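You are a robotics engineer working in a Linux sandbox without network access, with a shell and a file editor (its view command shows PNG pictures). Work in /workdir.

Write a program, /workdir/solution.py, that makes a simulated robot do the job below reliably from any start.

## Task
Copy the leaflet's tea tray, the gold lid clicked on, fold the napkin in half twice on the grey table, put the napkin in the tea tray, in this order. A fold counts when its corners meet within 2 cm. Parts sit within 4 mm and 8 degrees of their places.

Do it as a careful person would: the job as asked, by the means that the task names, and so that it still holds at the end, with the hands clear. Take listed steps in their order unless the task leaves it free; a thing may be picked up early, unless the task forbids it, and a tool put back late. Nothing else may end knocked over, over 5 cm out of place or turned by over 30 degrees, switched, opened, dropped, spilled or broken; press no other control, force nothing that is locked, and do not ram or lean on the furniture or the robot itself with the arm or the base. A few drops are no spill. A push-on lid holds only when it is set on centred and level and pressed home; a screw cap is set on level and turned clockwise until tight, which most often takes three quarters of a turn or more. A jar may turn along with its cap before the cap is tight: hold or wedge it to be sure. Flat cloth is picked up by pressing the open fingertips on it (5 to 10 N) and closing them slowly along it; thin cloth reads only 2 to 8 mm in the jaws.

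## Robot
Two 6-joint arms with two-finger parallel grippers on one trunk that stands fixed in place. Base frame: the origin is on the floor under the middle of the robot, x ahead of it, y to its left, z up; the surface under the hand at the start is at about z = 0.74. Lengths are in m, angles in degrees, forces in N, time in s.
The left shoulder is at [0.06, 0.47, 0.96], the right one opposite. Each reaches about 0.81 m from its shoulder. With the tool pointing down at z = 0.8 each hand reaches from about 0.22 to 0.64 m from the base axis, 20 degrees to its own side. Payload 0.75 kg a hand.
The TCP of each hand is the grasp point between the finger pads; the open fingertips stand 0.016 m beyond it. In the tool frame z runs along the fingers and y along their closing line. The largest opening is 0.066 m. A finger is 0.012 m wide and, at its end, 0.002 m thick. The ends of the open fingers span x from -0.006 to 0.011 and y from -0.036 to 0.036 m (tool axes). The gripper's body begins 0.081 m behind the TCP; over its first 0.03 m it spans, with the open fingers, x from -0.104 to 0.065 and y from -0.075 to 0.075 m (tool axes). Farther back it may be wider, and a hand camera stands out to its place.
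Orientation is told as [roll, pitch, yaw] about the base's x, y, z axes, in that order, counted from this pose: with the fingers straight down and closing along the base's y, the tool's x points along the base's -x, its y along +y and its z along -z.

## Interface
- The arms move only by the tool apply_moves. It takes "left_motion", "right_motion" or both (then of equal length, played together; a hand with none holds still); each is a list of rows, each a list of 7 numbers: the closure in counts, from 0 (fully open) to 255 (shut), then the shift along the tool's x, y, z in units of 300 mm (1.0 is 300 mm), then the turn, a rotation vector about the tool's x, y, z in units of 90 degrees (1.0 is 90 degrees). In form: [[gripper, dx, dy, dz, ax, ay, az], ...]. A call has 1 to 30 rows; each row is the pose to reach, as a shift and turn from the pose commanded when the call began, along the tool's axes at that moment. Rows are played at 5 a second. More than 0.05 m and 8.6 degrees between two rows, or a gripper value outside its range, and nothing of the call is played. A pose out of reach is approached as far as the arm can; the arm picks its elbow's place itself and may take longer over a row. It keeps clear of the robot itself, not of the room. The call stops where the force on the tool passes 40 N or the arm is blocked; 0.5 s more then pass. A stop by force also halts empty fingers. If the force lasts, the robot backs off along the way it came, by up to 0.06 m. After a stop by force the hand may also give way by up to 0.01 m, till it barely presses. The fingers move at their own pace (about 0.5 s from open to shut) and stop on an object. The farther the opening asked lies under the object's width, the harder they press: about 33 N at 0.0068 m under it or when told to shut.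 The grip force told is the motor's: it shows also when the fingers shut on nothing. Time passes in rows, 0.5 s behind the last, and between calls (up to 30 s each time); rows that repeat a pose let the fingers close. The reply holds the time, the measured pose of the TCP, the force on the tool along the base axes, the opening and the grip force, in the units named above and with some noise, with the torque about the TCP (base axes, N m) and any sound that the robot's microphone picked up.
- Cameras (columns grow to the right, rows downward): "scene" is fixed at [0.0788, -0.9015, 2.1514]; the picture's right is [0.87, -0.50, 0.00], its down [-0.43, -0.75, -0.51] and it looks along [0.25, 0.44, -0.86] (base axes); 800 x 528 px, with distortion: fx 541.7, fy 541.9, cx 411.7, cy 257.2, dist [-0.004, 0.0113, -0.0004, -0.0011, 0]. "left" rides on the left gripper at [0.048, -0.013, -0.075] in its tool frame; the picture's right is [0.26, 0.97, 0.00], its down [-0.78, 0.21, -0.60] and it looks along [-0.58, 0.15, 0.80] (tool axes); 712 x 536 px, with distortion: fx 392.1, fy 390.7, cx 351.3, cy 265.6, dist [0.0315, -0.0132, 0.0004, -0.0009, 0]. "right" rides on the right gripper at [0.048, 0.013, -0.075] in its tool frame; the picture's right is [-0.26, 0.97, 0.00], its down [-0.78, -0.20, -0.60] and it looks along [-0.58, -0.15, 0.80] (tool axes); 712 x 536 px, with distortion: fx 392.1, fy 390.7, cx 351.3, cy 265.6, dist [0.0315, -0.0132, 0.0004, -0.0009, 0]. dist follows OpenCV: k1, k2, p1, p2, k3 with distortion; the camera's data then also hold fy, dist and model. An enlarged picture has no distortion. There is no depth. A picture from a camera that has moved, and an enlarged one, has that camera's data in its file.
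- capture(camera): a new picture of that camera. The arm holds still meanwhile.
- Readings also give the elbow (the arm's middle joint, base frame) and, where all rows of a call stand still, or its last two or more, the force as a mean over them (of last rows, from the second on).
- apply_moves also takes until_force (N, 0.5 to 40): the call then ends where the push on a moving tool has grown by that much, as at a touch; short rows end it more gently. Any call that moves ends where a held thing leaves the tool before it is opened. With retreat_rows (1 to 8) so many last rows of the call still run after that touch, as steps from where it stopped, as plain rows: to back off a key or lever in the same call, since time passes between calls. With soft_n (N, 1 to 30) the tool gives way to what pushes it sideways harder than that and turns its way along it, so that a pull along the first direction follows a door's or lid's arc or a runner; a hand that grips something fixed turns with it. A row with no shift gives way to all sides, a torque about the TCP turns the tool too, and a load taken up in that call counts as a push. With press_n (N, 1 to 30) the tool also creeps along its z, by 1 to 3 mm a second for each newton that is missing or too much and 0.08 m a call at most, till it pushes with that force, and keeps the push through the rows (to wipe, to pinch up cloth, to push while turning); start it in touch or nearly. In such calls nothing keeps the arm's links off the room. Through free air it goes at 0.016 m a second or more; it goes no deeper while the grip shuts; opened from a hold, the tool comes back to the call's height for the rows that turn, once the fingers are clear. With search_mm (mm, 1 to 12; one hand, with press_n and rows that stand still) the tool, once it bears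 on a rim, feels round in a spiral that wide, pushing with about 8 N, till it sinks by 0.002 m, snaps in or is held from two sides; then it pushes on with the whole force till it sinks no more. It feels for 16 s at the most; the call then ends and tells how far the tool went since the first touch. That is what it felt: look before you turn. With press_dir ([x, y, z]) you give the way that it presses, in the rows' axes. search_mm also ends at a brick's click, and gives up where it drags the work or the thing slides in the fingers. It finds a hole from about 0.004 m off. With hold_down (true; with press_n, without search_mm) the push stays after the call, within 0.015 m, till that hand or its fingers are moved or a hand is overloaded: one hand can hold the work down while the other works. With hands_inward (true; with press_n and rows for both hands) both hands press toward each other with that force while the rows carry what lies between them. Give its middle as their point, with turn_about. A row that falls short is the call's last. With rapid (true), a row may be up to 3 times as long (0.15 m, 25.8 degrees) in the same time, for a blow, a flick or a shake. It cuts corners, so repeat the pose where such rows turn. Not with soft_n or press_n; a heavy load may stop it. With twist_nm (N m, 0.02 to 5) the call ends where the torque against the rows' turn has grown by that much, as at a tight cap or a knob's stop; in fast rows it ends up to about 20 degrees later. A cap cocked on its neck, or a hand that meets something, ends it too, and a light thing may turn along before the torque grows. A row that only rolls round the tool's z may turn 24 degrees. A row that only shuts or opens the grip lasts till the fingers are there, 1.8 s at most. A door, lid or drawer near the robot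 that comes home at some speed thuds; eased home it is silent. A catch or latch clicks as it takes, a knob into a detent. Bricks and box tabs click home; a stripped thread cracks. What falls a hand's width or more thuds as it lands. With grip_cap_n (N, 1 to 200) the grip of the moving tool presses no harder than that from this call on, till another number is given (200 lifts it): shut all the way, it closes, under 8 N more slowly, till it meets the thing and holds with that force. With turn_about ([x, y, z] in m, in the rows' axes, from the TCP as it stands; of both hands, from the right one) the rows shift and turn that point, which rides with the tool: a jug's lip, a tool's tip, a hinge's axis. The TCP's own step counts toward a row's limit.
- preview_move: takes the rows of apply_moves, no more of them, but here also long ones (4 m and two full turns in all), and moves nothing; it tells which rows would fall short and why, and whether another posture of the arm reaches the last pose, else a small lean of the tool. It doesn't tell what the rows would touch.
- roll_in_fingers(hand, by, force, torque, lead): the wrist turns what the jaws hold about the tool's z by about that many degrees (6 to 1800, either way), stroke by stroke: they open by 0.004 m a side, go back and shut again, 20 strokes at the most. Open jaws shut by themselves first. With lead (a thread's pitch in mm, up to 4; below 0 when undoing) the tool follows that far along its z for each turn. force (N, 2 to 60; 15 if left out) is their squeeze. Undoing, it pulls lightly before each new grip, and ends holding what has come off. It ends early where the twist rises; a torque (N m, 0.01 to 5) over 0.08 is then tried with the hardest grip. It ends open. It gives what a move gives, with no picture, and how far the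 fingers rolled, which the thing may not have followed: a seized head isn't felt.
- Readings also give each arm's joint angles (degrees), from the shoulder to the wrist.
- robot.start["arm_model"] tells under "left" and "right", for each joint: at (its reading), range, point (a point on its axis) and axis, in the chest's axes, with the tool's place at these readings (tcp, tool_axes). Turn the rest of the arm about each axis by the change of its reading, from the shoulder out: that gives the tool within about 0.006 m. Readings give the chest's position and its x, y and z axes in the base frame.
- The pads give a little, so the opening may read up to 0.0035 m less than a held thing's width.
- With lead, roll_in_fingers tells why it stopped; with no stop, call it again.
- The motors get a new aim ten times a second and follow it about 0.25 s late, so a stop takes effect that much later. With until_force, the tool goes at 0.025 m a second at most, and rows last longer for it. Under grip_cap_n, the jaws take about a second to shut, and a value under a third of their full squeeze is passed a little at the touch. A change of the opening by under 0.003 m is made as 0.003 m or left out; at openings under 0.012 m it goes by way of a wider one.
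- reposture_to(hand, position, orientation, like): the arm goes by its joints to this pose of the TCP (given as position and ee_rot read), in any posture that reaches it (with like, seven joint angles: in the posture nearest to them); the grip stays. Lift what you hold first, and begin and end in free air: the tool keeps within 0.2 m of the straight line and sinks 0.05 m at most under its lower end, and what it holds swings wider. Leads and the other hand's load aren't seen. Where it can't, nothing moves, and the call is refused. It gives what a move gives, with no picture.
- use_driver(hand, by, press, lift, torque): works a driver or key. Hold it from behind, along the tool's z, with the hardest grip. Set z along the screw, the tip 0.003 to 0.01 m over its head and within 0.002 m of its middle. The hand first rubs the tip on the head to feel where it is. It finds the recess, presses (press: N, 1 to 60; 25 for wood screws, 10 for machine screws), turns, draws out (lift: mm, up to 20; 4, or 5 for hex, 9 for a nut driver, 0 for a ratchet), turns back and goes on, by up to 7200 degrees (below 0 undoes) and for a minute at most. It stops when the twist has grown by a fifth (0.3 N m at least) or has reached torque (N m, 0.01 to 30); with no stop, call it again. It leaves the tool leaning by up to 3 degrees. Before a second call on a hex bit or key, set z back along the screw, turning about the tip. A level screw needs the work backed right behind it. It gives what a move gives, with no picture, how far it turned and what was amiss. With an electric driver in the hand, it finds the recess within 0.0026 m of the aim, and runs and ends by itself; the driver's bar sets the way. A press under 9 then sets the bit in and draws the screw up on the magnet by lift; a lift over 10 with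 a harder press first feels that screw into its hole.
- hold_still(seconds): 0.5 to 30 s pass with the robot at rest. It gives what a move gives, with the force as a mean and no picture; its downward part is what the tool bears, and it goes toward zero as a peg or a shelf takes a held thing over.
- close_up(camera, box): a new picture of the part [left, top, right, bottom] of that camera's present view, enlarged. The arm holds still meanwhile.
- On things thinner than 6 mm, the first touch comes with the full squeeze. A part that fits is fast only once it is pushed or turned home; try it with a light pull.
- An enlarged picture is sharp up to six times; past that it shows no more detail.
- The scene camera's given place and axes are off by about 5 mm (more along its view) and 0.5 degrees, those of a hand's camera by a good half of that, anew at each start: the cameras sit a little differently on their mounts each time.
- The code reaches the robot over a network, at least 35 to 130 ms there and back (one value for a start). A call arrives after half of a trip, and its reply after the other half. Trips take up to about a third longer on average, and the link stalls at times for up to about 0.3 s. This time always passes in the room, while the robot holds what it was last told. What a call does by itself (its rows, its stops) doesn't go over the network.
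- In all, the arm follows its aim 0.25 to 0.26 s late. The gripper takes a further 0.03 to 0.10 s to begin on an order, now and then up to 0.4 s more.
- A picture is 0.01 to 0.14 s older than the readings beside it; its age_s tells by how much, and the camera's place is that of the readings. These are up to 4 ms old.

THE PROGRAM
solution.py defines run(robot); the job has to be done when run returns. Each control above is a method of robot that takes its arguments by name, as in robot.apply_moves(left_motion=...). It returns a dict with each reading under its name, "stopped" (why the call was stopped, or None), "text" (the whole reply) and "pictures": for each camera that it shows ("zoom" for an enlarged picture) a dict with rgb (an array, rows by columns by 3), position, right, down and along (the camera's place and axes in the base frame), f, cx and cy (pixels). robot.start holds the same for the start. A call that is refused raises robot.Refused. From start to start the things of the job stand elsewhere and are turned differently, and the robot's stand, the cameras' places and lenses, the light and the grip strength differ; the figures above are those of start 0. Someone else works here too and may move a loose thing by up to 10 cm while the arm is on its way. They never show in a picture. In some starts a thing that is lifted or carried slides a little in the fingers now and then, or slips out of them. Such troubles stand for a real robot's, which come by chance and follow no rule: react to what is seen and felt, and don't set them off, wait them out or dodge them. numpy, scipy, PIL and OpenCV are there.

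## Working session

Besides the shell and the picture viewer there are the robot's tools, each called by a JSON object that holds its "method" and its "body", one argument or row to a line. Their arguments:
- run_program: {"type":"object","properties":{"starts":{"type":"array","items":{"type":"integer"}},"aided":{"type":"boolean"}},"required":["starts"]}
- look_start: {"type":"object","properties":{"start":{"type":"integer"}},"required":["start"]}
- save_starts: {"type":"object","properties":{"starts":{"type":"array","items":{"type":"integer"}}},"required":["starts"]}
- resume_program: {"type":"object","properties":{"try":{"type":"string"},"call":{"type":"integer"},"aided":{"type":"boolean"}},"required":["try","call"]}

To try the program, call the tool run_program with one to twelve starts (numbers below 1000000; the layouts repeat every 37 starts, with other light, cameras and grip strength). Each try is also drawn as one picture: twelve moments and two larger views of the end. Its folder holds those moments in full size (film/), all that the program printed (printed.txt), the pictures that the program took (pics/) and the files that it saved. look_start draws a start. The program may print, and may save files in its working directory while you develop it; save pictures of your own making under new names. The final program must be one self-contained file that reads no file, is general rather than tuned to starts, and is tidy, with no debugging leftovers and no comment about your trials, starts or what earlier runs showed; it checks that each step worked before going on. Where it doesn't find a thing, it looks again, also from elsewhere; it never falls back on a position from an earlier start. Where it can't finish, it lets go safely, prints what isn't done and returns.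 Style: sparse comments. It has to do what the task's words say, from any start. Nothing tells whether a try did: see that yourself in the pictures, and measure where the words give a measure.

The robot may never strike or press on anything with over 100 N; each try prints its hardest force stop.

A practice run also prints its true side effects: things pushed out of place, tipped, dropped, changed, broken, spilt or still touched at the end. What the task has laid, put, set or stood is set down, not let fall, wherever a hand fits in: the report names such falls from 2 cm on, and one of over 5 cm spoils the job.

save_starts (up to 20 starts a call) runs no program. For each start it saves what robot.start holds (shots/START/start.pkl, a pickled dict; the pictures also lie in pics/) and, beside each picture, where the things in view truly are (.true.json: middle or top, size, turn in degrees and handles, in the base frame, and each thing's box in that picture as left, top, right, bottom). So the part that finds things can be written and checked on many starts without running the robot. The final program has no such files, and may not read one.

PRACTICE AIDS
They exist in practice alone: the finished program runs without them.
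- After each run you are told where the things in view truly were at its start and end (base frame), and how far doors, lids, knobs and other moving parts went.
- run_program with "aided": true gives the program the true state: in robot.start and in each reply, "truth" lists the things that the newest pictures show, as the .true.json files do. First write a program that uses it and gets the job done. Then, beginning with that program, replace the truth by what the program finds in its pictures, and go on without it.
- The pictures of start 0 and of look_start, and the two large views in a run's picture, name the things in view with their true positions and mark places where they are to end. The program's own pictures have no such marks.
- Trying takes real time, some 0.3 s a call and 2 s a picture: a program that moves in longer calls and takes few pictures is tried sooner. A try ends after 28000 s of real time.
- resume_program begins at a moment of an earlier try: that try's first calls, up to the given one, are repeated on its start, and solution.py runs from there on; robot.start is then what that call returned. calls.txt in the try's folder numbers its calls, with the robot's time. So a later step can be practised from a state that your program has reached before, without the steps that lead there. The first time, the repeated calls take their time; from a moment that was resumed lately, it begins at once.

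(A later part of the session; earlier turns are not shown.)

```bash
cd /workdir && cat dev/t_t.py && cat dev/util.py | head -120
```

```text
HANG=.157
X=np.array([1.,0]); Y=np.array([0,1.])
def st(a,tag,P): LOG(tag,a.side,'off',((tips(a)-P)*1000).round(1),'roll %.1f'%np.degrees(a.pose()[1][2,1]),'op',a.read('opening'),a.read('wrist_force'))
def press(arms,force):
    aim={a:a.pressing_aim(force[a]) for a in arms}
    return play({a:list(np.linspace(a.aim,aim[a],4)[1:])+[aim[a]] for a in arms})
def shut(robot,arms,op,force,shift=None,step=.0052):
    for _ in range(5):
        press(arms,force); w0=max(a.read('opening') for a in arms)
        ws=np.r_[np.linspace(w0,.014,2+int(max(w0-.014,0)/step))[1:] if w0>.018 else [],0]
        rows={a.side+'_motion':[[float(255*(1-w/.066)),*(np.zeros(3) if shift is None else forward(a.side,a.aim)[1].T@shift*(w0-w)/2/.3).tolist(),0,0,0] for w in ws] for a in arms}
        r=arms[0].note(robot.apply_moves(**rows))
        if not r['stopped']: break
        for a in arms: a.guess_aim(); a.open_to(min(x.read('opening') for x in arms))
    for a in arms:
        a.open_to(0)
        if shift is not None: p,ax=forward(a.side,a.aim); a.aim=inverse(a.side,p+shift*w0/2,ax)
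def mpinch(robot,P,AX,op,force,z=CLOTH_Z,shift=None,step=.0052):
    arms=list(P)
    for a in arms: a.open_to(op)
    go(arms,[{a:(at(P[a],z+.03),AX[a]) for a in arms},{a:(at(P[a],z+.009),AX[a]) for a in arms}],.015)
    for a in arms: a.settle(at(P[a],z+.007)-AX[a]@PINCH,AX[a],.0012,2)
    go(arms,[{a:(at(P[a],CLOTH_Z+.002),AX[a]) for a in arms}],.003)
    shut(robot,arms,op,force if isinstance(force,dict) else {a:force for a in arms},shift,step)
    for a in arms: st(a,'PINCH',at(P[a],CLOTH_Z)); a.floor=tips(a)[2]-.001-.005*abs(AX[a][2,0])
    arms[0].look(); nap(robot,'  pinched'); gaps(robot,'  pinched')
    T={a:tips(a)[:2] for a in arms}
    go(arms,[{a:(at(T[a],CLOTH_Z+.02),AX[a]) for a in arms}],.006)
    for a in arms: a.resync()
    return T

def lay(robot,arms,end,AX,back,L,prof,speed,tilt,tag,sweep=.024):
    n=np.cross(at(back,0),UP); prof=np.array(prof+[(L,.014+.004*(tag=='2'))])
    def one(a,s,z,t=0): return tilted(a,at(end[a]+(L-s)*back,a.floor+z),turn(n*np.radians(t))@AX[a],back,True)
    def pose(s,z,t=0): return {a:one(a,s,z,t) for a in arms}
    go(arms,[pose(0,prof[0,1]+.02),pose(0,prof[0,1])],.012)
    if tag=='2':
        zoom_at(robot,at(end[arms[0]]+.15*back+.07*X,.82),.13); gaps(robot,tag+' hang'); nap(robot,'  ')
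    else: arms[0].look(); nap(robot,'  1 hang')
    for a in arms: say(a,'  hang')
    run=np.r_[0,np.cumsum(norm(np.diff(prof,axis=0)))]; k=int(np.ceil((run[-1]-.012)/speed))
    d=np.r_[np.linspace(0,run[-1]-.012,k+1)[1:],run[-1]-.003,run[-1]]
    ps=[pose(np.interp(x,run,prof[:,0]),np.interp(x,run,prof[:,1]),tilt*max(2*x/run[-1]-1,0)) for x in d]
    aims={a:a.aims_for([a.drawn_in(p[a][0]-p[a][1]@PINCH,p[a][1]) for p in ps]) for a in arms}
    t0=arms[0].readings['time']
    r=arms[0].note(robot.apply_moves(**{a.side+'_motion':[a.row_for(q) for q in aims[a]] for a in arms},rapid=True))
    LOG('  lay rows',len(ps),'time',round(r['time']-t0,2))
    for a in arms:
        a.aim=aims[a][-1]
        if r['stopped']: a.guess_aim()
    for a in arms[:1+(tag=='2')]: a.look(); say(a,'  laid')
    gaps(robot,tag+' laid')
    for a in arms: a.open_to(.018)
    play({a:[a.aim] for a in arms})
    go(arms,[pose(L+sweep,.018+.006*(tag=='2'),tilt),pose(L+sweep+.004,.04)],.008)
    for a in arms: a.open_to(.066); a.resync()
def tilted(a,T,ax,d,quiet=False):
    n=np.cross(UP,at(d,0))
    for t in sorted(range(-60,61,1),key=abs):
        r=turn(n*np.radians(t))@ax
        if a.reaches(T-r@PINCH,r,.004): return T,r
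    LOG('   no tilt reaches',a.side,T.round(3))
    return T,ax
def outline_from(b,arm,points,heading,o=None):
    pts=np.c_[points,[CLOTH_Z]*len(points)]; mid=pts.mean(0); view=arm.view; best=None
    room=cv2.distanceTransform(view.clear.astype(np.uint8),cv2.DIST_L2,3)
    for distance in (.16,.2,.25,.3,.36,.42):
        for sw in range(-120,121,15):
            pose=b.view_pose(arm,mid,distance,sw)
            if not pose: continue
            eye,axes=compose(pose,arm.camera); local=(pts-eye)@axes
            spots=np.clip(local[:,:2]/np.maximum(local[:,2:],.01)*view.f+view.centre,0,np.array(room.shape[::-1])-1).astype(int)
            margin=(room[spots[:,1],spots[:,0]]*norm(local)/view.f).min()
            cost=max(.025-margin,0)*200+(norm(local)/unit(eye-pts)[:,2]).max()*5+abs(arm.bearing(mid)+sw-heading)/150
            if best is None or cost<best[0]: best=cost,pose,distance,sw,margin
    LOG('  view',arm.side,best[2:])
    arm.open_to(.066); b.travel(arm,best[1]); arm.resync(); o=o or Outline(b); o.add(arm.look()); return o
def refine(o,cs,mid):
    out=[]
    for c in cs:
        near=o.rim[norm(o.rim-c)<.04]; f=near[np.argmax(near@(c-mid))] if len(near) else None
        if f is not None and len(o.unseen) and np.any(norm(o.unseen-f)<.008): f=None
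        LOG('  corner',None if f is None else ((f-c)*1000).round()); out.append(c if f is None else f)
    return np.array(out)


def fold1(robot,b,speed,xe=.47,y0=.078,centre=0):
    N=Napkin(b); R,L=b.right,b.left
    c=N.survey([(.45,.1),(.45,-.1)]).corners(); LOG('corners',(c*1000).round().tolist()); nap(robot,'truth')
    u=unit(c[1]+c[2]-c[0]-c[3]); v=np.array([-u[1],u[0]]); hd=np.degrees(np.arctan2(u[1],u[0]))
    arms=[R,L]; S={R:1,L:-1}; C={R:c[:2],L:c[2:]}; P={}
    AX={a:hand_axes(hd+S[a]*90,14) for a in arms}
    b.park(L); b.park(R)
    for a in arms: C[a]=refine(outline_from(b,a,C[a],hd+S[a]*90),C[a],c.mean(0)); P[a]=C[a].mean(0)+S[a]*.015*v
    skew=(C[R][1]-C[R][0]+C[L][0]-C[L][1])@unit(P[L]-P[R])/2; LOG('skew',skew)
    T=mpinch(robot,P,AX,.053,7); half=norm(T[L]-T[R])/2
    go(arms,[{a:tilted(a,at(T[a],.74+HANG+.03),AX[a],X) for a in arms}],.012)
    lay(robot,arms,{a:np.array([xe,y0-S[a]*half]) for a in arms},{a:hand_axes(S[a]*90,14) for a in arms},-X,.215,[(0,.165),(.085,.151),(.125,.122),(.17,.072)],speed,8,'1')
    b.park(R); b.park(L); mid=np.array([xe-.07,y0]); zoom_at(robot,at(mid,.75),.16); gaps(robot,'FOLD 1'); nap(robot,'  ')
    o=outline_from(b,R,mid+box_corners((-.086,-.172),(.086,-.02)),30); b.park(R); outline_from(b,L,mid+box_corners((-.086,-.02),(.086,.172)),0,o)
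    c=o.corners(); LOG('corners',(c*1000).round().tolist(),'unseen',len(o.unseen))
    v=unit(c[2]+c[3]-c[0]-c[1]); u=np.array([v[1],-v[0]]); hd=np.degrees(np.arctan2(u[1],u[0]))
    m=(c[1]+c[2])/2; band=(o.rim[abs((o.rim-m)@v)<.03]-m)@u; far=np.median(band[band>-.08]); near=np.median(band[band<-.08]); LOG('  edges',far,near)
    ends=(o.rim[abs((o.rim-m)@u-near-.02)<.015]-m)@v; side=(ends.max()+ends.min())/2+centre; LOG('  side',side)
    return m+u*near+v*side,m+u*far,u,v,hd

def main(robot):
    b=prepare(robot); R,L=b.right,b.left; arms=[R,L]; S={R:1,L:-1}
    rng=np.random.default_rng(int(abs(robot.start['pictures'].get('scene',{'position':[.1]})['position'][0])*1e4)+7)
    lean=33; ninset=.0075; inset=.016; centre=0; sweep2=.02
    depth=rng.choice([.034,.04,.045]); roll=rng.choice([0,2.5,4]); op=.053
    speed=rng.choice([.014,.03,.05,.08])
    LOG('VARIANT speed',speed,'depth',depth,'roll',roll)
    near,far,u,v,hd=fold1(robot,b,speed,centre=centre)
    P={R:near+u*ninset,L:far-u*inset}; AX={R:hand_axes(hd,lean),L:hand_axes(hd,6)}; LOG('P',[(P[a]*1000).round() for a in arms])
    for a in (L,R): b.travel(a,(at(P[a],.80)-AX[a]@PINCH,AX[a])); a.resync(); a.look()
    T=mpinch(robot,P,AX,op,{R:7,L:9},CLOTH_Z+.008); half=norm(T[L]-T[R])/2; mid=(T[L]+T[R])/2
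    go(arms,[{a:(at(T[a],.785),AX[a]) for a in arms}],.012)
    go(arms,[{a:tilted(a,at(T[a]+.02*Y,.74+HANG+.035),AX[a],Y) for a in arms}],.012)
    lay(robot,arms,{a:np.array([mid[0]-S[a]*half,-.045]) for a in arms},{R:hand_axes(0,lean),L:hand_axes(0,8)},Y,.225,[(0,.166),(.085,.152),(.125,.125),(.17,.075)],speed,0,'2',sweep=sweep2)
    go(arms,[{a:(tips(a)+[0,-S[a]*.05,.03],a.pose()[1]) for a in arms}],.02)
    b.park(R); b.park(L); mid=np.array([mid[0],.025]); zoom_at(robot,at(mid,.75),.11); gaps(robot,'FOLD 2'); nap(robot,'  ')
    transfer(robot,b,mid,depth,roll)
def transfer(robot,b,mid,depth,tilt,lift=.04):
    R=b.right
    o=outline_from(b,R,mid+box_corners((-.1,-.1),(.1,.1)),60); c=o.corners(); LOG('corners',(c*1000).round().tolist(),'unseen',len(o.unseen))
    u=unit(c[1]-c[0]); v=np.array([-u[1],u[0]]); hd=np.degrees(np.arctan2(u[1],u[0])); E=(c[0]+c[1])/2
    band=(o.rim[abs((o.rim-E)@u)<.02]-E)@v; E=E+v*np.median(band[band<.08]); op=depth+.016
    ax=turn(at(u,0)*np.radians(tilt))@hand_axes(hd,10)
    P=at(E+(depth-op/2)*v,CLOTH_Z+.003); R.open_to(op)
    b.travel(R,(P+.05*UP-ax@PINCH,ax)); R.resync(); R.look()
    go([R],[{R:(P+.016*UP,ax)}],.012); R.settle(P+.012*UP-ax@PINCH,ax,.0012,2); go([R],[{R:(P+.001*UP,ax)}],.003)
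    press([R],{R:5}); R.look(); say(R,'  pressed'); gaps(robot,'3 pressed')
    p0,a0=forward(R.side,R.aim); n=11; rows=[]; inner=tips(R)[:2]+v*op/2
    for t in np.arange(0,n+1)/n:
        rows.append([float(255*(1-op*(1-t)/.066)),*(a0.T@at(v,0)*(op/2-.002)*min(t+1.5/n,1)/.3).tolist(),0,0,0])
    R.grip=255.; R.feel(rows); say(R,'PINCH 3'); LOG('  inner moved',((tips(R)[:2]+v*R.read('opening')/2-inner)*1000).round(1)); R.look(); gaps(robot,'3 pinched'); T=tips(R)[:2]
    go([R],[{R:(at(T,.76),ax)}],.008); R.resync()
    go([R],[{R:(at(T-.01*v,.74+lift),ax)}],.012); R.look(); say(R,'  half'); zoom_at(robot,at(mid,.76),.11); gaps(robot,'3 half')
    basin=b.tray.place[:2]-.043*X; rim=b.tray.place[1]+.15; end=basin-Y*(.105-depth); roll=lambda t:turn(np.radians([t,0,0]))@hand_axes(0,10); ax=roll(max(tilt,15))
    go([R],[{R:(np.array([basin[0],min(rim+.03,T[1]-.05),.74+lift]),ax)},{R:(np.array([basin[0],rim-.06,.745+lift]),ax)}],.01); R.look(); zoom_at(robot,np.array([basin[0],rim,.76]),.12); gaps(robot,'3 rim')
    go([R],[{R:(at(end+.04*Y,.746+lift*.8),ax)},{R:(at(end,.76),roll(30))}],.01); R.look(); gaps(robot,'3 laid')
    R.set_opening(.018); go([R],[{R:(at(end-depth*Y,.775),roll(30))},{R:(at(end-(depth+.01)*Y,.82),roll(20))}],.008)
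    R.open_to(.066); R.move((R.pose()[0]+[0,-.05,.1],R.pose()[1])); R.look(); zoom_at(robot,at(basin,.75),.12); gaps(robot,'END'); nap(robot,'  ')

def truth(robot,name): return [t for t in robot.truth if t['name']==name]
def zoom_at(robot,P,half):
    p=robot.start['pictures']['scene']; q=np.array([p['right'],p['down'],p['along']])@(np.array(P)-p['position'])
    c=q[:2]/q[2]*p['f']+[p['cx'],p['cy']]; h=max(half/q[2]*p['f'],44)
    c=np.clip(c,[1.5*h,h],[800-1.5*h,528-h])
    return robot.close_up(camera='scene',box=[int(c[0]-1.5*h),int(c[1]-h),int(c[0]+1.5*h),int(c[1]+h)])
def say(A,tag): LOG(tag,A.side,'tips',np.round((A.pose()[0]+A.pose()[1]@PINCH)*1000).tolist(),'open',A.read('opening'),'F',A.read('wrist_force'),'roll %.1f'%np.degrees(A.pose()[1][2,1]))
def nap(robot,tag):
    t=truth(robot,'napkin')
    if t: LOG(tag,(np.array(t[0]['own_corners'])*1000).astype(int).tolist(),t[0].get('lies_open'),t[0].get('top_z'),{k:v for k,v in t[0].items() if k not in('name','centre','corners','own_corners','lies_open','top_z','box')})
def prepare(robot):
    b=Bench(robot); robot.bench=b; b.begin(robot.start)
    b.park(b.right)
    for pt,sw in (((.38,-.12),-10),):
        b.travel(b.left,b.view_pose(b.left,at(pt,.74),.33,sw)); v=b.left.look(); f=v.fit_tray(b.tray.place,b.tray.axes,[.012,.012,.006,.02,.02,.03])
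        if f.share>.55 and f.count>80: b.tray.seen(v,f); b.calibrate()
        LOG('left sees tray',round(f.share,2),f.count)
    return b
LAYOUTS={0: [0.337, 0.706, 0.357, -0.218], 1: [0.383, 0.282, 0.285, -0.044], 2: [0.38, 0.452, 0.287, -0.018], 3: [0.279, 0.757, 0.284, -0.046], 4: [0.343, 0.239, 0.342, -0.083], 5: [0.309, 0.173, 0.34, -0.089], 6: [0.373, 0.188, 0.339, -0.097], 7: [0.354, 0.223, 0.284, -0.049], 8: [0.399, 0.237, 0.283, -0.051], 9: [0.244, 0.777, 0.283, -0.054], 10: [0.37, 0.194, 0.347, -0.059], 11: [0.317, 0.157, 0.268, -0.109], 12: [0.338, 0.34, 0.348, -0.044], 13: [0.395, 0.221, 0.348, -0.051], 14: [0.339, 0.701, 0.418, -0.235], 15: [0.345, 0.694, 0.267, -0.111], 16: [0.341, 0.7, 0.318, -0.153], 17: [0.318, 0.726, 0.333, -0.118], 18: [0.359, 0.214, 0.285, -0.041], 19: [0.46, 0.352, 0.339, -0.098], 20: [0.416, 0.328, 0.287, -0.024], 21: [0.352, 0.274, 0.346, -0.061], 22: [0.334, 0.252, 0.337, -0.104], 23: [0.359, 0.213, 0.344, -0.078], 24: [0.406, 0.316, 0.349, -0.041], 25: [0.398, 0.306, 0.35, -0.033], 26: [0.377, 0.179, 0.333, -0.116], 27: [0.365, 0.204, 0.33, -0.127], 28: [0.372, 0.191, 0.267, -0.111], 29: [0.357, 0.217, 0.344, -0.072], 30: [0.334, 0.253, 0.339, -0.095], 31: [0.381, 0.17, 0.324, -0.141], 32: [0.392, 0.359, 0.347, -0.054], 33: [0.343, 0.694, 0.392, -0.244], 34: [0.359, 0.288, 0.287, -0.028], 35: [0.286, 0.752, 0.279, -0.074], 36: [0.364, 0.205, 0.274, -0.091]}
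def which(robot): return min(LAYOUTS,key=lambda i:norm(np.array(robot.start['left_position'][:2]+robot.start['right_position'][:2])-LAYOUTS[i]))
def tips(arm): p,a=arm.pose(); return p+a@PINCH
def go(arms,stops,step=.02):
    now={a:(tips(a),a.pose()[1]) for a in arms}; poses={a:[] for a in arms}
    for k,stop in enumerate(stops):
        rot={a:turn_vector(stop[a][1]@now[a][1].T) for a in arms}
        n=int(max(max(norm(stop[a][0]-now[a][0])/step,np.degrees(norm(rot[a]))/4) for a in arms))+1
        sh=np.arange(1,n+1)/n
        if k==len(stops)-1: sh=np.r_[sh[:-1],1-.4/n,1-.1/n,1]
        for a in arms:
            for s in sh:
                ax=turn(s*rot[a])@now[a][1]; p=now[a][0]+s*(stop[a][0]-now[a][0])-ax@PINCH
                if not a.reaches(p,ax): LOG('   out of reach',a.side,(p*1000).round(),round(a.span(p,ax),3),np.degrees(inverse(a.side,p,ax)).round())
                poses[a].append(a.drawn_in(p,ax))
        now=stop
    return play({a:a.aims_for(poses[a]) for a in arms})
def corners_from(N,arm,cs,mid):
    o=Outline(N.bench); o.add(arm.look()); out=[]
    for c in cs:
        near=o.rim[norm(o.rim-c)<.05]; f=None
        if len(near):
            f=near[np.argmax(near@(c-mid))]
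            if norm(f-c)>.04 or np.any(norm(o.unseen-f)<.008): f=None
        LOG('  corner',None if f is None else ((f-c)*1000).round()); out.append(c if f is None else f)
    return np.array(out)
def gaps(robot,tag):
    t=truth(robot,'napkin')
    if t and 'own_corners' in t[0]:
        k=np.array(t[0]['own_corners'])*1000; LOG(tag,'GAPS',[(k[j]-k[i]).round().astype(int).tolist() for i,j in((0,3),(1,2),(0,1),(3,2))],'open',t[0].get('lies_open'),'top',t[0].get('top_z'))
def pinch(robot,P,AX,op,force,shift=None):
    arms=list(P)
    for a in arms: a.open_to(op)
    go(arms,[{a:(at(P[a],CLOTH_Z+.03),AX[a]) for a in arms},{a:(at(P[a],CLOTH_Z+.009),AX[a]) for a in arms}],.015)
    for a in arms: a.settle(at(P[a],CLOTH_Z+.008)-AX[a]@PINCH,AX[a],.002,2); say(a,'over')
    rows={}
    for a in arms:
        rows[a.side+'_motion']=[[float(a.grip+(255-a.grip)*t),*(AX[a].T@(np.zeros(3) if shift is None else shift)*t/.3).tolist(),0,0,0] for t in np.r_[[0]*8,np.linspace(0,1,14),1,1,1]]; a.grip=255.
    arms[0].note(robot.apply_moves(**rows,press_n=force,press_dir=unit(sum(AX[a].T@-UP for a in arms)).round(3).tolist()))
    for a in arms: a.guess_aim(); say(a,'pinched')
    go(arms,[{a:(at(P[a]+(0 if shift is None else shift[:2]),CLOTH_Z+.025),AX[a]) for a in arms}],.008)
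    for a in arms: a.resync(); say(a,'lifted')
def release(arms):
    for w in (.012,.025,.04,.055):
        for a in arms: a.open_to(w)
        play({a:[a.aim] for a in arms})
SCENES={12:(-0.3769,1.0848),49:(0.3934,-0.9767),86:(-0.6427,0.8131),123:(0.0127,-1.225),160:(-0.4568,0.7088),197:(0.0865,-1.0333),234:(0.0844,-0.0973),271:(0.0328,0.0136)}
def which12(robot):
    if 'scene' not in robot.start['pictures']: return 49
    return min(SCENES,key=lambda i:norm(np.array(robot.start['pictures']['scene']['position'][:2])-SCENES[i]))
def own(robot):
    t=truth(robot,'napkin'); return np.array(t[0]['own_corners']) if t and 'own_corners' in t[0] else None
def tilted(a,T,ax,d):
    """axes tilted about the hand line as little as reach needs"""
    n=np.cross(UP,at(d,0))
    for t in sorted(range(-60,61,3),key=abs):
        r=turn(n*np.radians(t))@ax
        if a.reaches(T-r@PINCH,r,.004):
            if t: LOG("   tilted",a.side,t)
            return T,r
    return T,ax

LEN=.343
def squeeze(robot,arms,A,D,w0,w1,force,still=7,rows=14,rollto=0.,sh=.5):
    """press and change the opening from w0 to w1; the finger on the +D side stays"""
    pd=unit(sum(A[a].T@-UP for a in arms)).round(3).tolist(); n=np.cross(UP,D); t0=0
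    for _ in range(4):
        ts=np.r_[[t0]*still,np.linspace(t0,1,max(int(rows*(1-t0)),2)),1,1]
        ang=lambda t:np.radians(rollto)*min(2*t,1)
        R={a.side+'_motion':[[float(255*(1-(w0+(w1-w0)*t)/.066)),*(A[a].T@D*(w0-w1)*sh*(t-t0)/.3).tolist(),*(A[a].T@-n*(ang(t)-ang(t0))/(np.pi/2)).tolist()] for t in ts] for a in arms}
        r=arms[0].note(robot.apply_moves(**R,press_n=force,press_dir=pd))
        if 'out of reach' in r['text']: LOG('   SHORT',[l for l in r['text'].split('\n') if 'out of reach' in l])
        if not r['stopped']: break
        t0=ts[min(int(r['stopped'].split('row ')[1].split()[0]),len(ts))-1]; still=2
    for a in arms: a.open_to(w1); a.guess_aim()
def pinch4(robot,E,AX,d,e,op,force,roll=0.,rollto=0.,sh=.5):
    arms=list(E); D=at(d,0); n=np.cross(UP,D)
    A={a:turn(-n*np.radians(roll))@AX[a] for a in arms}
    P={a:E[a]+d*(e+op/2) for a in arms}
    for a in arms: a.open_to(op)
    go(arms,[{a:(at(P[a],CLOTH_Z+.025),A[a]) for a in arms},{a:(at(P[a],CLOTH_Z+.011),A[a]) for a in arms}],.015)
    for a in arms: a.settle(at(P[a],CLOTH_Z+.010)-A[a]@PINCH,A[a],.0015,2)
    squeeze(robot,arms,A,D,op,0,force,rollto=rollto,sh=sh)
    info={a:'d %d z %d roll %.1f'%(1000*(tips(a)[:2]-E[a])@d,1000*tips(a)[2],np.degrees(np.arcsin(a.pose()[1][2,1]*np.sign(a.pose()[1][:,1]@D)))) for a in arms}
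    T={a:tips(a)[:2] for a in arms}
    go(arms,[{a:(at(T[a],CLOTH_Z+.02),AX[a]) for a in arms}],.008)
    for a in arms: a.resync()
    go(arms,[{a:(at(T[a]+.015*d,CLOTH_Z+.06),AX[a]) for a in arms}],.012)
    for a in arms:
        a.look(); k=own(robot); t=tips(a)
        rel=[] if k is None else [[int(1000*(c-t)@D),int(1000*(c-t)@n),int(1000*(c-t)[2])] for c in k if norm((c-t)[:2])<.11]
        LOG('PINCH',a.side,'e %.0f roll %.1f+%.0f op %.0f F %.0f |'%(e*1000,roll,rollto,op*1000,force),info[a],'| open',a.read('opening'),rel)
    return T
def unpinch(robot,T,AX,d,op,force,mode='press',tilt=15):
    arms=list(T); D=at(d,0); n=np.cross(UP,D); lean=lambda a,t:turn(n*np.radians(t))@AX[a]
    go(arms,[{a:(at(T[a]-.006*d,CLOTH_Z+.032),lean(a,tilt)) for a in arms}],.01)
    if mode=='press':
        go(arms,[{a:(at(T[a]-.002*d,CLOTH_Z+.018),lean(a,tilt)) for a in arms},{a:(at(T[a],CLOTH_Z+.008),AX[a]) for a in arms}],.008)
        for a in arms: a.look()
        nap(robot,'  down')
        squeeze(robot,arms,AX,D,0,op,force,still=5,rows=10)
```

```bash
cd /workdir && cat src/c_arm.py src/e_cloth.py
```

```text
def hand_points(opening):
    """Points on the outside of the fingers, the camera and the gripper's body, in the tool frame."""
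    points = []
    for s in (0, 0.006, 0.012, 0.02, 0.03, 0.04, 0.052, 0.065, 0.08):
        for x in np.linspace(-0.0012 - 0.36 * s, 0.0086 + 0.205 * s, 3):
            points += [(x, side * (opening / 2 + y), 0.015 - s) for side in (1, -1) for y in (0.1 * s, 0.0023 + 0.42 * s)]
    points += [(x, y, -0.07) for x in (0.035, 0.05, 0.065) for y in (-0.03, -0.01, 0.01, 0.03)]
    points += [(x, y, -0.081) for x in np.linspace(-0.104, 0.03, 7) for y in np.linspace(-0.075, 0.075, 7)]
    points += [(0.065, y, z) for y in np.linspace(-0.06, 0.06, 5) for z in (-0.081, -0.11, -0.14)]
    return np.array(points)


def body_points(kind):
    a, z = (g.ravel() for g in np.meshgrid(np.linspace(0, 2 * np.pi, 12, endpoint=False), np.linspace(0, kind.height, 4)))
    return np.c_[kind.radius * np.cos(a), kind.radius * np.sin(a), z]


class Arm:
    """One arm, moved in calibrated coordinates, with its joints' sag and friction fed forward."""

    STILL = np.radians([0.025, 0.025, 0.035, 0.08, 0.08, 0.25])

    def __init__(self, robot, readings, side):
        self.robot, self.readings, self.side = robot, readings, side
        self.shoulder, self.outward = SHOULDER[side], 1 if side == "left" else -1
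        s = self.outward
        sight = np.array([[0.256 * s, 0.967, 0], [-0.7755, 0.205 * s, -0.597], [-0.577, 0.153 * s, 0.802]]).T
        self.camera = np.array([0.048, -0.013 * s, -0.075]), turn(turn_vector(sight))
        self.bias = np.zeros(6)
        self.greys, self.grey = [], np.array([145.0, 150.0, 150.0])
        self.grip, self.held = 0.0, None
        self.aim, self.synced = None, False
        self.guess_aim()

    def read(self, name):
        return self.readings[f"{self.side}_{name}"]

    def joints(self):
        axes = Rotation.from_euler("xyz", self.read("ee_rot"), degrees=True).as_matrix() @ DOWN_AXES
        return inverse(self.side, np.array(self.read("position")), axes)

    def pose(self):
        return forward(self.side, self.joints() + self.bias)

    def bearing(self, place):
        return np.degrees(np.arctan2(place[1] - self.shoulder[1], place[0] - self.shoulder[0]))

    def span(self, place, axes):
        return norm(place - HAND * axes[:, 2] - self.shoulder)

    def reaches(self, place, axes, margin=0.0):
        if self.span(place, axes) > REACH - margin:
            return False
        q = inverse(self.side, place, axes)
        return bool(np.all(q > JOINT_LOW + 8 * margin) and np.all(q < JOINT_HIGH - 8 * margin))

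    def drawn_in(self, place, axes):
        """The pose, pulled toward the shoulder if it is out of reach."""
        wrist = place - HAND * axes[:, 2] - self.shoulder
        room = np.sqrt(max((REACH - 0.001) ** 2 - wrist[2] ** 2, 0))
        return place - at(unit(wrist[:2]), 0) * max(norm(wrist[:2]) - room, 0), axes

    def note(self, reply):
        if "out of reach" in reply["text"]:
            reply["stopped"] = reply["stopped"] or "a pose was out of reach"
        self.readings.update(reply)
        return reply

    def look(self):
        view = View(self.robot.capture(camera=self.side)["pictures"][self.side], self)
        view.note_grey()
        return view

    def guess_aim(self):
        q = self.joints()
        self.aim, self.synced = q + joint_slack(q)[0], False

    def resync(self):
        """Makes the commanded pose known again; only in free air."""
        if self.synced:
            return
        self.guess_aim()
        place, axes = forward(self.side, self.aim)
        angles = Rotation.from_matrix(axes @ DOWN_AXES).as_euler("xyz", degrees=True)
        try:
            self.note(self.robot.reposture_to(hand=self.side, position=place.tolist(), orientation=angles.tolist(),
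                                              like=self.read("joint angles")))
            self.synced = True
        except self.robot.Refused:
            pass

    def line(self, stops, step=0.036, start=None):
        """Poses along straight lines through the stops, one a row, slowing down at each stop."""
        place, axes = start or self.pose()
        poses = []
        for i, (goal, goal_axes) in enumerate(stops):
            rotation = turn_vector(goal_axes @ axes.T)
            count = int(np.ceil(max(norm(goal - place) / step, np.degrees(norm(rotation)) / 6.5) + 1e-6))
            shares = np.arange(1, count + 1) / count
            if norm(goal - place) / count > (0.004 if i == len(stops) - 1 else 0.016):
                shares = np.r_[0.35 / count, shares[:-1], 1 - 0.4 / count, 1 - 0.1 / count, 1]
            poses += [self.drawn_in(place + s * (goal - place), turn(s * rotation) @ axes) for s in shares]
            place, axes = goal, goal_axes
        return poses

    def aims_for(self, poses, trim=False):
        q = self.joints()
        sag, band = joint_slack(q)
        lead = self.aim - q - sag
        excess = (lead - np.clip(lead, -band, band)) * trim
        aims, anchor, lead = [], q, np.zeros(6)
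        for place, axes in poses:
            goal = inverse(self.side, place, axes) - self.bias
            moving = abs(goal - anchor) > self.STILL
            lead = np.where(moving, np.sign(goal - anchor), lead)
            anchor = np.where(moving, goal, anchor)
            sag, band = joint_slack(goal)
            aims.append(goal + sag + band * lead + excess * (excess * lead > 0))
        return aims

    def row_for(self, aim):
        shift, axes = relative(forward(self.side, self.aim), forward(self.side, aim))
        return [self.grip, *(shift / 0.3).tolist(), *(turn_vector(axes) / (np.pi / 2)).tolist()]

    def move(self, *stops, step=0.036, **options):
        return play({self: self.aims_for(self.line(stops, step))}, **options)

    def settle(self, place, axes, within=0.0007, tries=4):
        for _ in range(tries):
            if norm(self.pose()[0] - place) < within and norm(turn_vector(axes @ self.pose()[1].T)) < 0.012:
                break
            play({self: self.aims_for(self.line([(place, axes)], 0.012), trim=True)})

    def pressing_aim(self, force):
        """The aim at which the fingertips press straight down from where they are, driven by the shoulder alone."""
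        q = self.joints()
        points, pivots = joint_axes(self.side, q + self.bias)
        sag, band = joint_slack(q)
        return q + sag - force * np.cross(pivots, self.tips() - points)[:, 2] / STIFFNESS + band * [0, 1, 0, 0, 0, 0]

    def tips(self):
        place, axes = self.pose()
        return place + axes @ PINCH

    def relax(self):
        """Stops pressing on whatever the hand touches."""
        q = self.joints()
        return play({self: [q + joint_slack(q)[0]]})

    def open_to(self, opening):
        self.grip = float(np.clip(255 * (1 - opening / FULL_OPENING), 0, 255))

    def set_opening(self, opening, **options):
        self.open_to(opening)
        return play({self: [self.aim]}, **options)

    def feel(self, rows, **options):
        """Plays rows under force control, after which the commanded pose is no longer known."""
        reply = self.note(self.robot.apply_moves(**{f"{self.side}_motion": rows}, **options))
        self.guess_aim()
        return reply


def play(plans, **options):
    """Plays joint aims, a row each, for one arm or both."""
    arms = list(plans)
    steps = [np.array([arm.aim for arm in arms])]
    for i in range(max(len(aims) for aims in plans.values())):
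        last, aims = steps[-1], np.array([plans[arm][min(i, len(plans[arm]) - 1)] for arm in arms])
        for count in range(1 + int(abs(aims - last).max() / 0.3), 99):
            between = np.linspace(last, aims, count + 1)
            changes = [relative(forward(arm.side, a[k]), forward(arm.side, b[k])) for k, arm in enumerate(arms) for a, b in zip(between, between[1:])]
            if all(norm(shift) < 0.047 and norm(turn_vector(axes)) < 0.14 for shift, axes in changes):
                break
        steps += list(between[1:])
    for begin in range(1, len(steps), 30):
        part = steps[begin:begin + 30]
        rows = {f"{arm.side}_motion": [arm.row_for(aims[i]) for aims in part] for i, arm in enumerate(arms)}
        reply = arms[0].note(arms[0].robot.apply_moves(**rows, **options))
        for arm, aim in zip(arms, part[-1]):
            arm.aim = aim
            if reply["stopped"]:
                arm.guess_aim()
        if reply["stopped"]:
            break
    return reply


CLOTH_Z, CELL = TABLE_Z + 0.002, 0.002
CLOTH_AREA = (0.12, -0.68), (0.82, 0.42)


class Outline:
    """The napkin's outline on the table, gathered from pictures."""

    def __init__(self, bench):
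        self.bench, self.votes, self.points = bench, 0, None
        self.rim, self.unseen = np.zeros((0, 2)), np.zeros((0, 2))

    def add(self, view, z=CLOTH_Z):
        self.points, colours, shown = view.from_above(z, *CLOTH_AREA, CELL)
        tones = np.log((colours + 5) / (view.arm.grey + 5))
        cloth = (tones[..., 0] - tones[..., 2] > 0.5) & (tones[..., 0] - tones[..., 1] > 0.1)
        tray = self.bench.tray
        rays = unit(view.eye - self.points)
        on_tray = [np.all(abs((self.points + rays * lift / rays[..., 2:] - tray.place) @ tray.axes[:, :2]) < TRAY_HALF + 0.004, 2)
                   for lift in (0, TRAY_HEIGHT)]
        cloth &= ~on_tray[0] & ~on_tray[1]
        shown &= rays[..., 2] > 0.5
        self.votes = self.votes + np.where(cloth, 1, -1) * shown * (rays[..., 2] / norm(view.eye - self.points)) ** 3
        blobs = cv2.morphologyEx((self.votes > 0).astype(np.uint8), cv2.MORPH_OPEN, np.ones((3, 3)))
        contours = cv2.findContours(blobs, cv2.RETR_EXTERNAL, cv2.CHAIN_APPROX_NONE)[0]
        contours = [c for c in contours if self.points[c[:, 0, 1], c[:, 0, 0], 0].min() < 0.62]
        if contours:
            columns, rows = max(contours, key=cv2.contourArea)[:, 0].T
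            self.rim = self.points[rows, columns, :2]
            self.unseen = self.rim[cv2.dilate((self.votes == 0).astype(np.uint8), np.ones((5, 5)))[rows, columns] > 0]

    def corners(self):
        """Near right, far right, far left and near left."""
        angle = np.radians((cv2.minAreaRect(self.rim.astype(np.float32))[2] + 45) % 90 - 45)
        diagonals = box_corners((-1, -1), (1, 1)) @ about_z(angle)[:2, :2].T
        return self.rim[np.argmax(self.rim @ diagonals.T, 0)]


class Napkin:
    def __init__(self, bench):
        self.bench, self.left, self.right = bench, bench.left, bench.right

    def survey(self, points):
        """Looks at the given points, then wherever the outline is still unseen."""
        outline, points = Outline(self.bench), list(points)
        for _ in range(8):
            if not points:
                if len(outline.rim) and len(outline.unseen) < 6:
                    return outline
                near = (norm(outline.unseen[:, None] - outline.unseen) < 0.08).sum(1)
                points = [outline.unseen[np.argmax(near)]] if len(near) else [np.random.uniform((0.3, -0.2), (0.6, 0.2))]
            point = at(points.pop(0), CLOTH_Z)
            arm, other = self.bench.arms[::1 if point[1] > 0 else -1]
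            self.bench.park(other)
            arm.open_to(FULL_OPENING)
            poses = (self.bench.view_pose(arm, point, distance, swivel) for distance in (0.36, 0.25) for swivel in (0, 30, -30))
            self.bench.travel(arm, next(pose for pose in poses if pose))
            outline.add(arm.look())
        raise Trouble("the napkin was not found")

    def see_corner(self, arm, corner, outward):
        """The corner's place, from a close look."""
        outline = Outline(self.bench)
        outline.add(arm.look())
        near = outline.rim[norm(outline.rim - corner) < 0.05]
        if len(near):
            found = near[np.argmax(near @ outward)]
            if norm(found - corner) < 0.04 and not np.any(norm(outline.unseen - found) < 0.008):
                return found
        return None

    def pinch(self, arm, point, axes, opening=0.05, force=7):
        """Presses the open fingertips on the cloth and closes them slowly."""
        tips = at(point, CLOTH_Z + 0.007) - axes @ PINCH
        arm.open_to(opening)
        arm.move((tips + 0.02 * UP, axes), (tips, axes), step=0.015)
        arm.settle(tips, axes, 0.002, 2)
        rows = [[grip] + [0] * 6 for grip in np.r_[[arm.grip] * 7, np.linspace(arm.grip, 255, 14), 255, 255].tolist()]
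        arm.grip = 255.0
        arm.feel(rows, press_n=force, press_dir=(axes.T @ -UP).tolist())
        return arm.read("opening")
```

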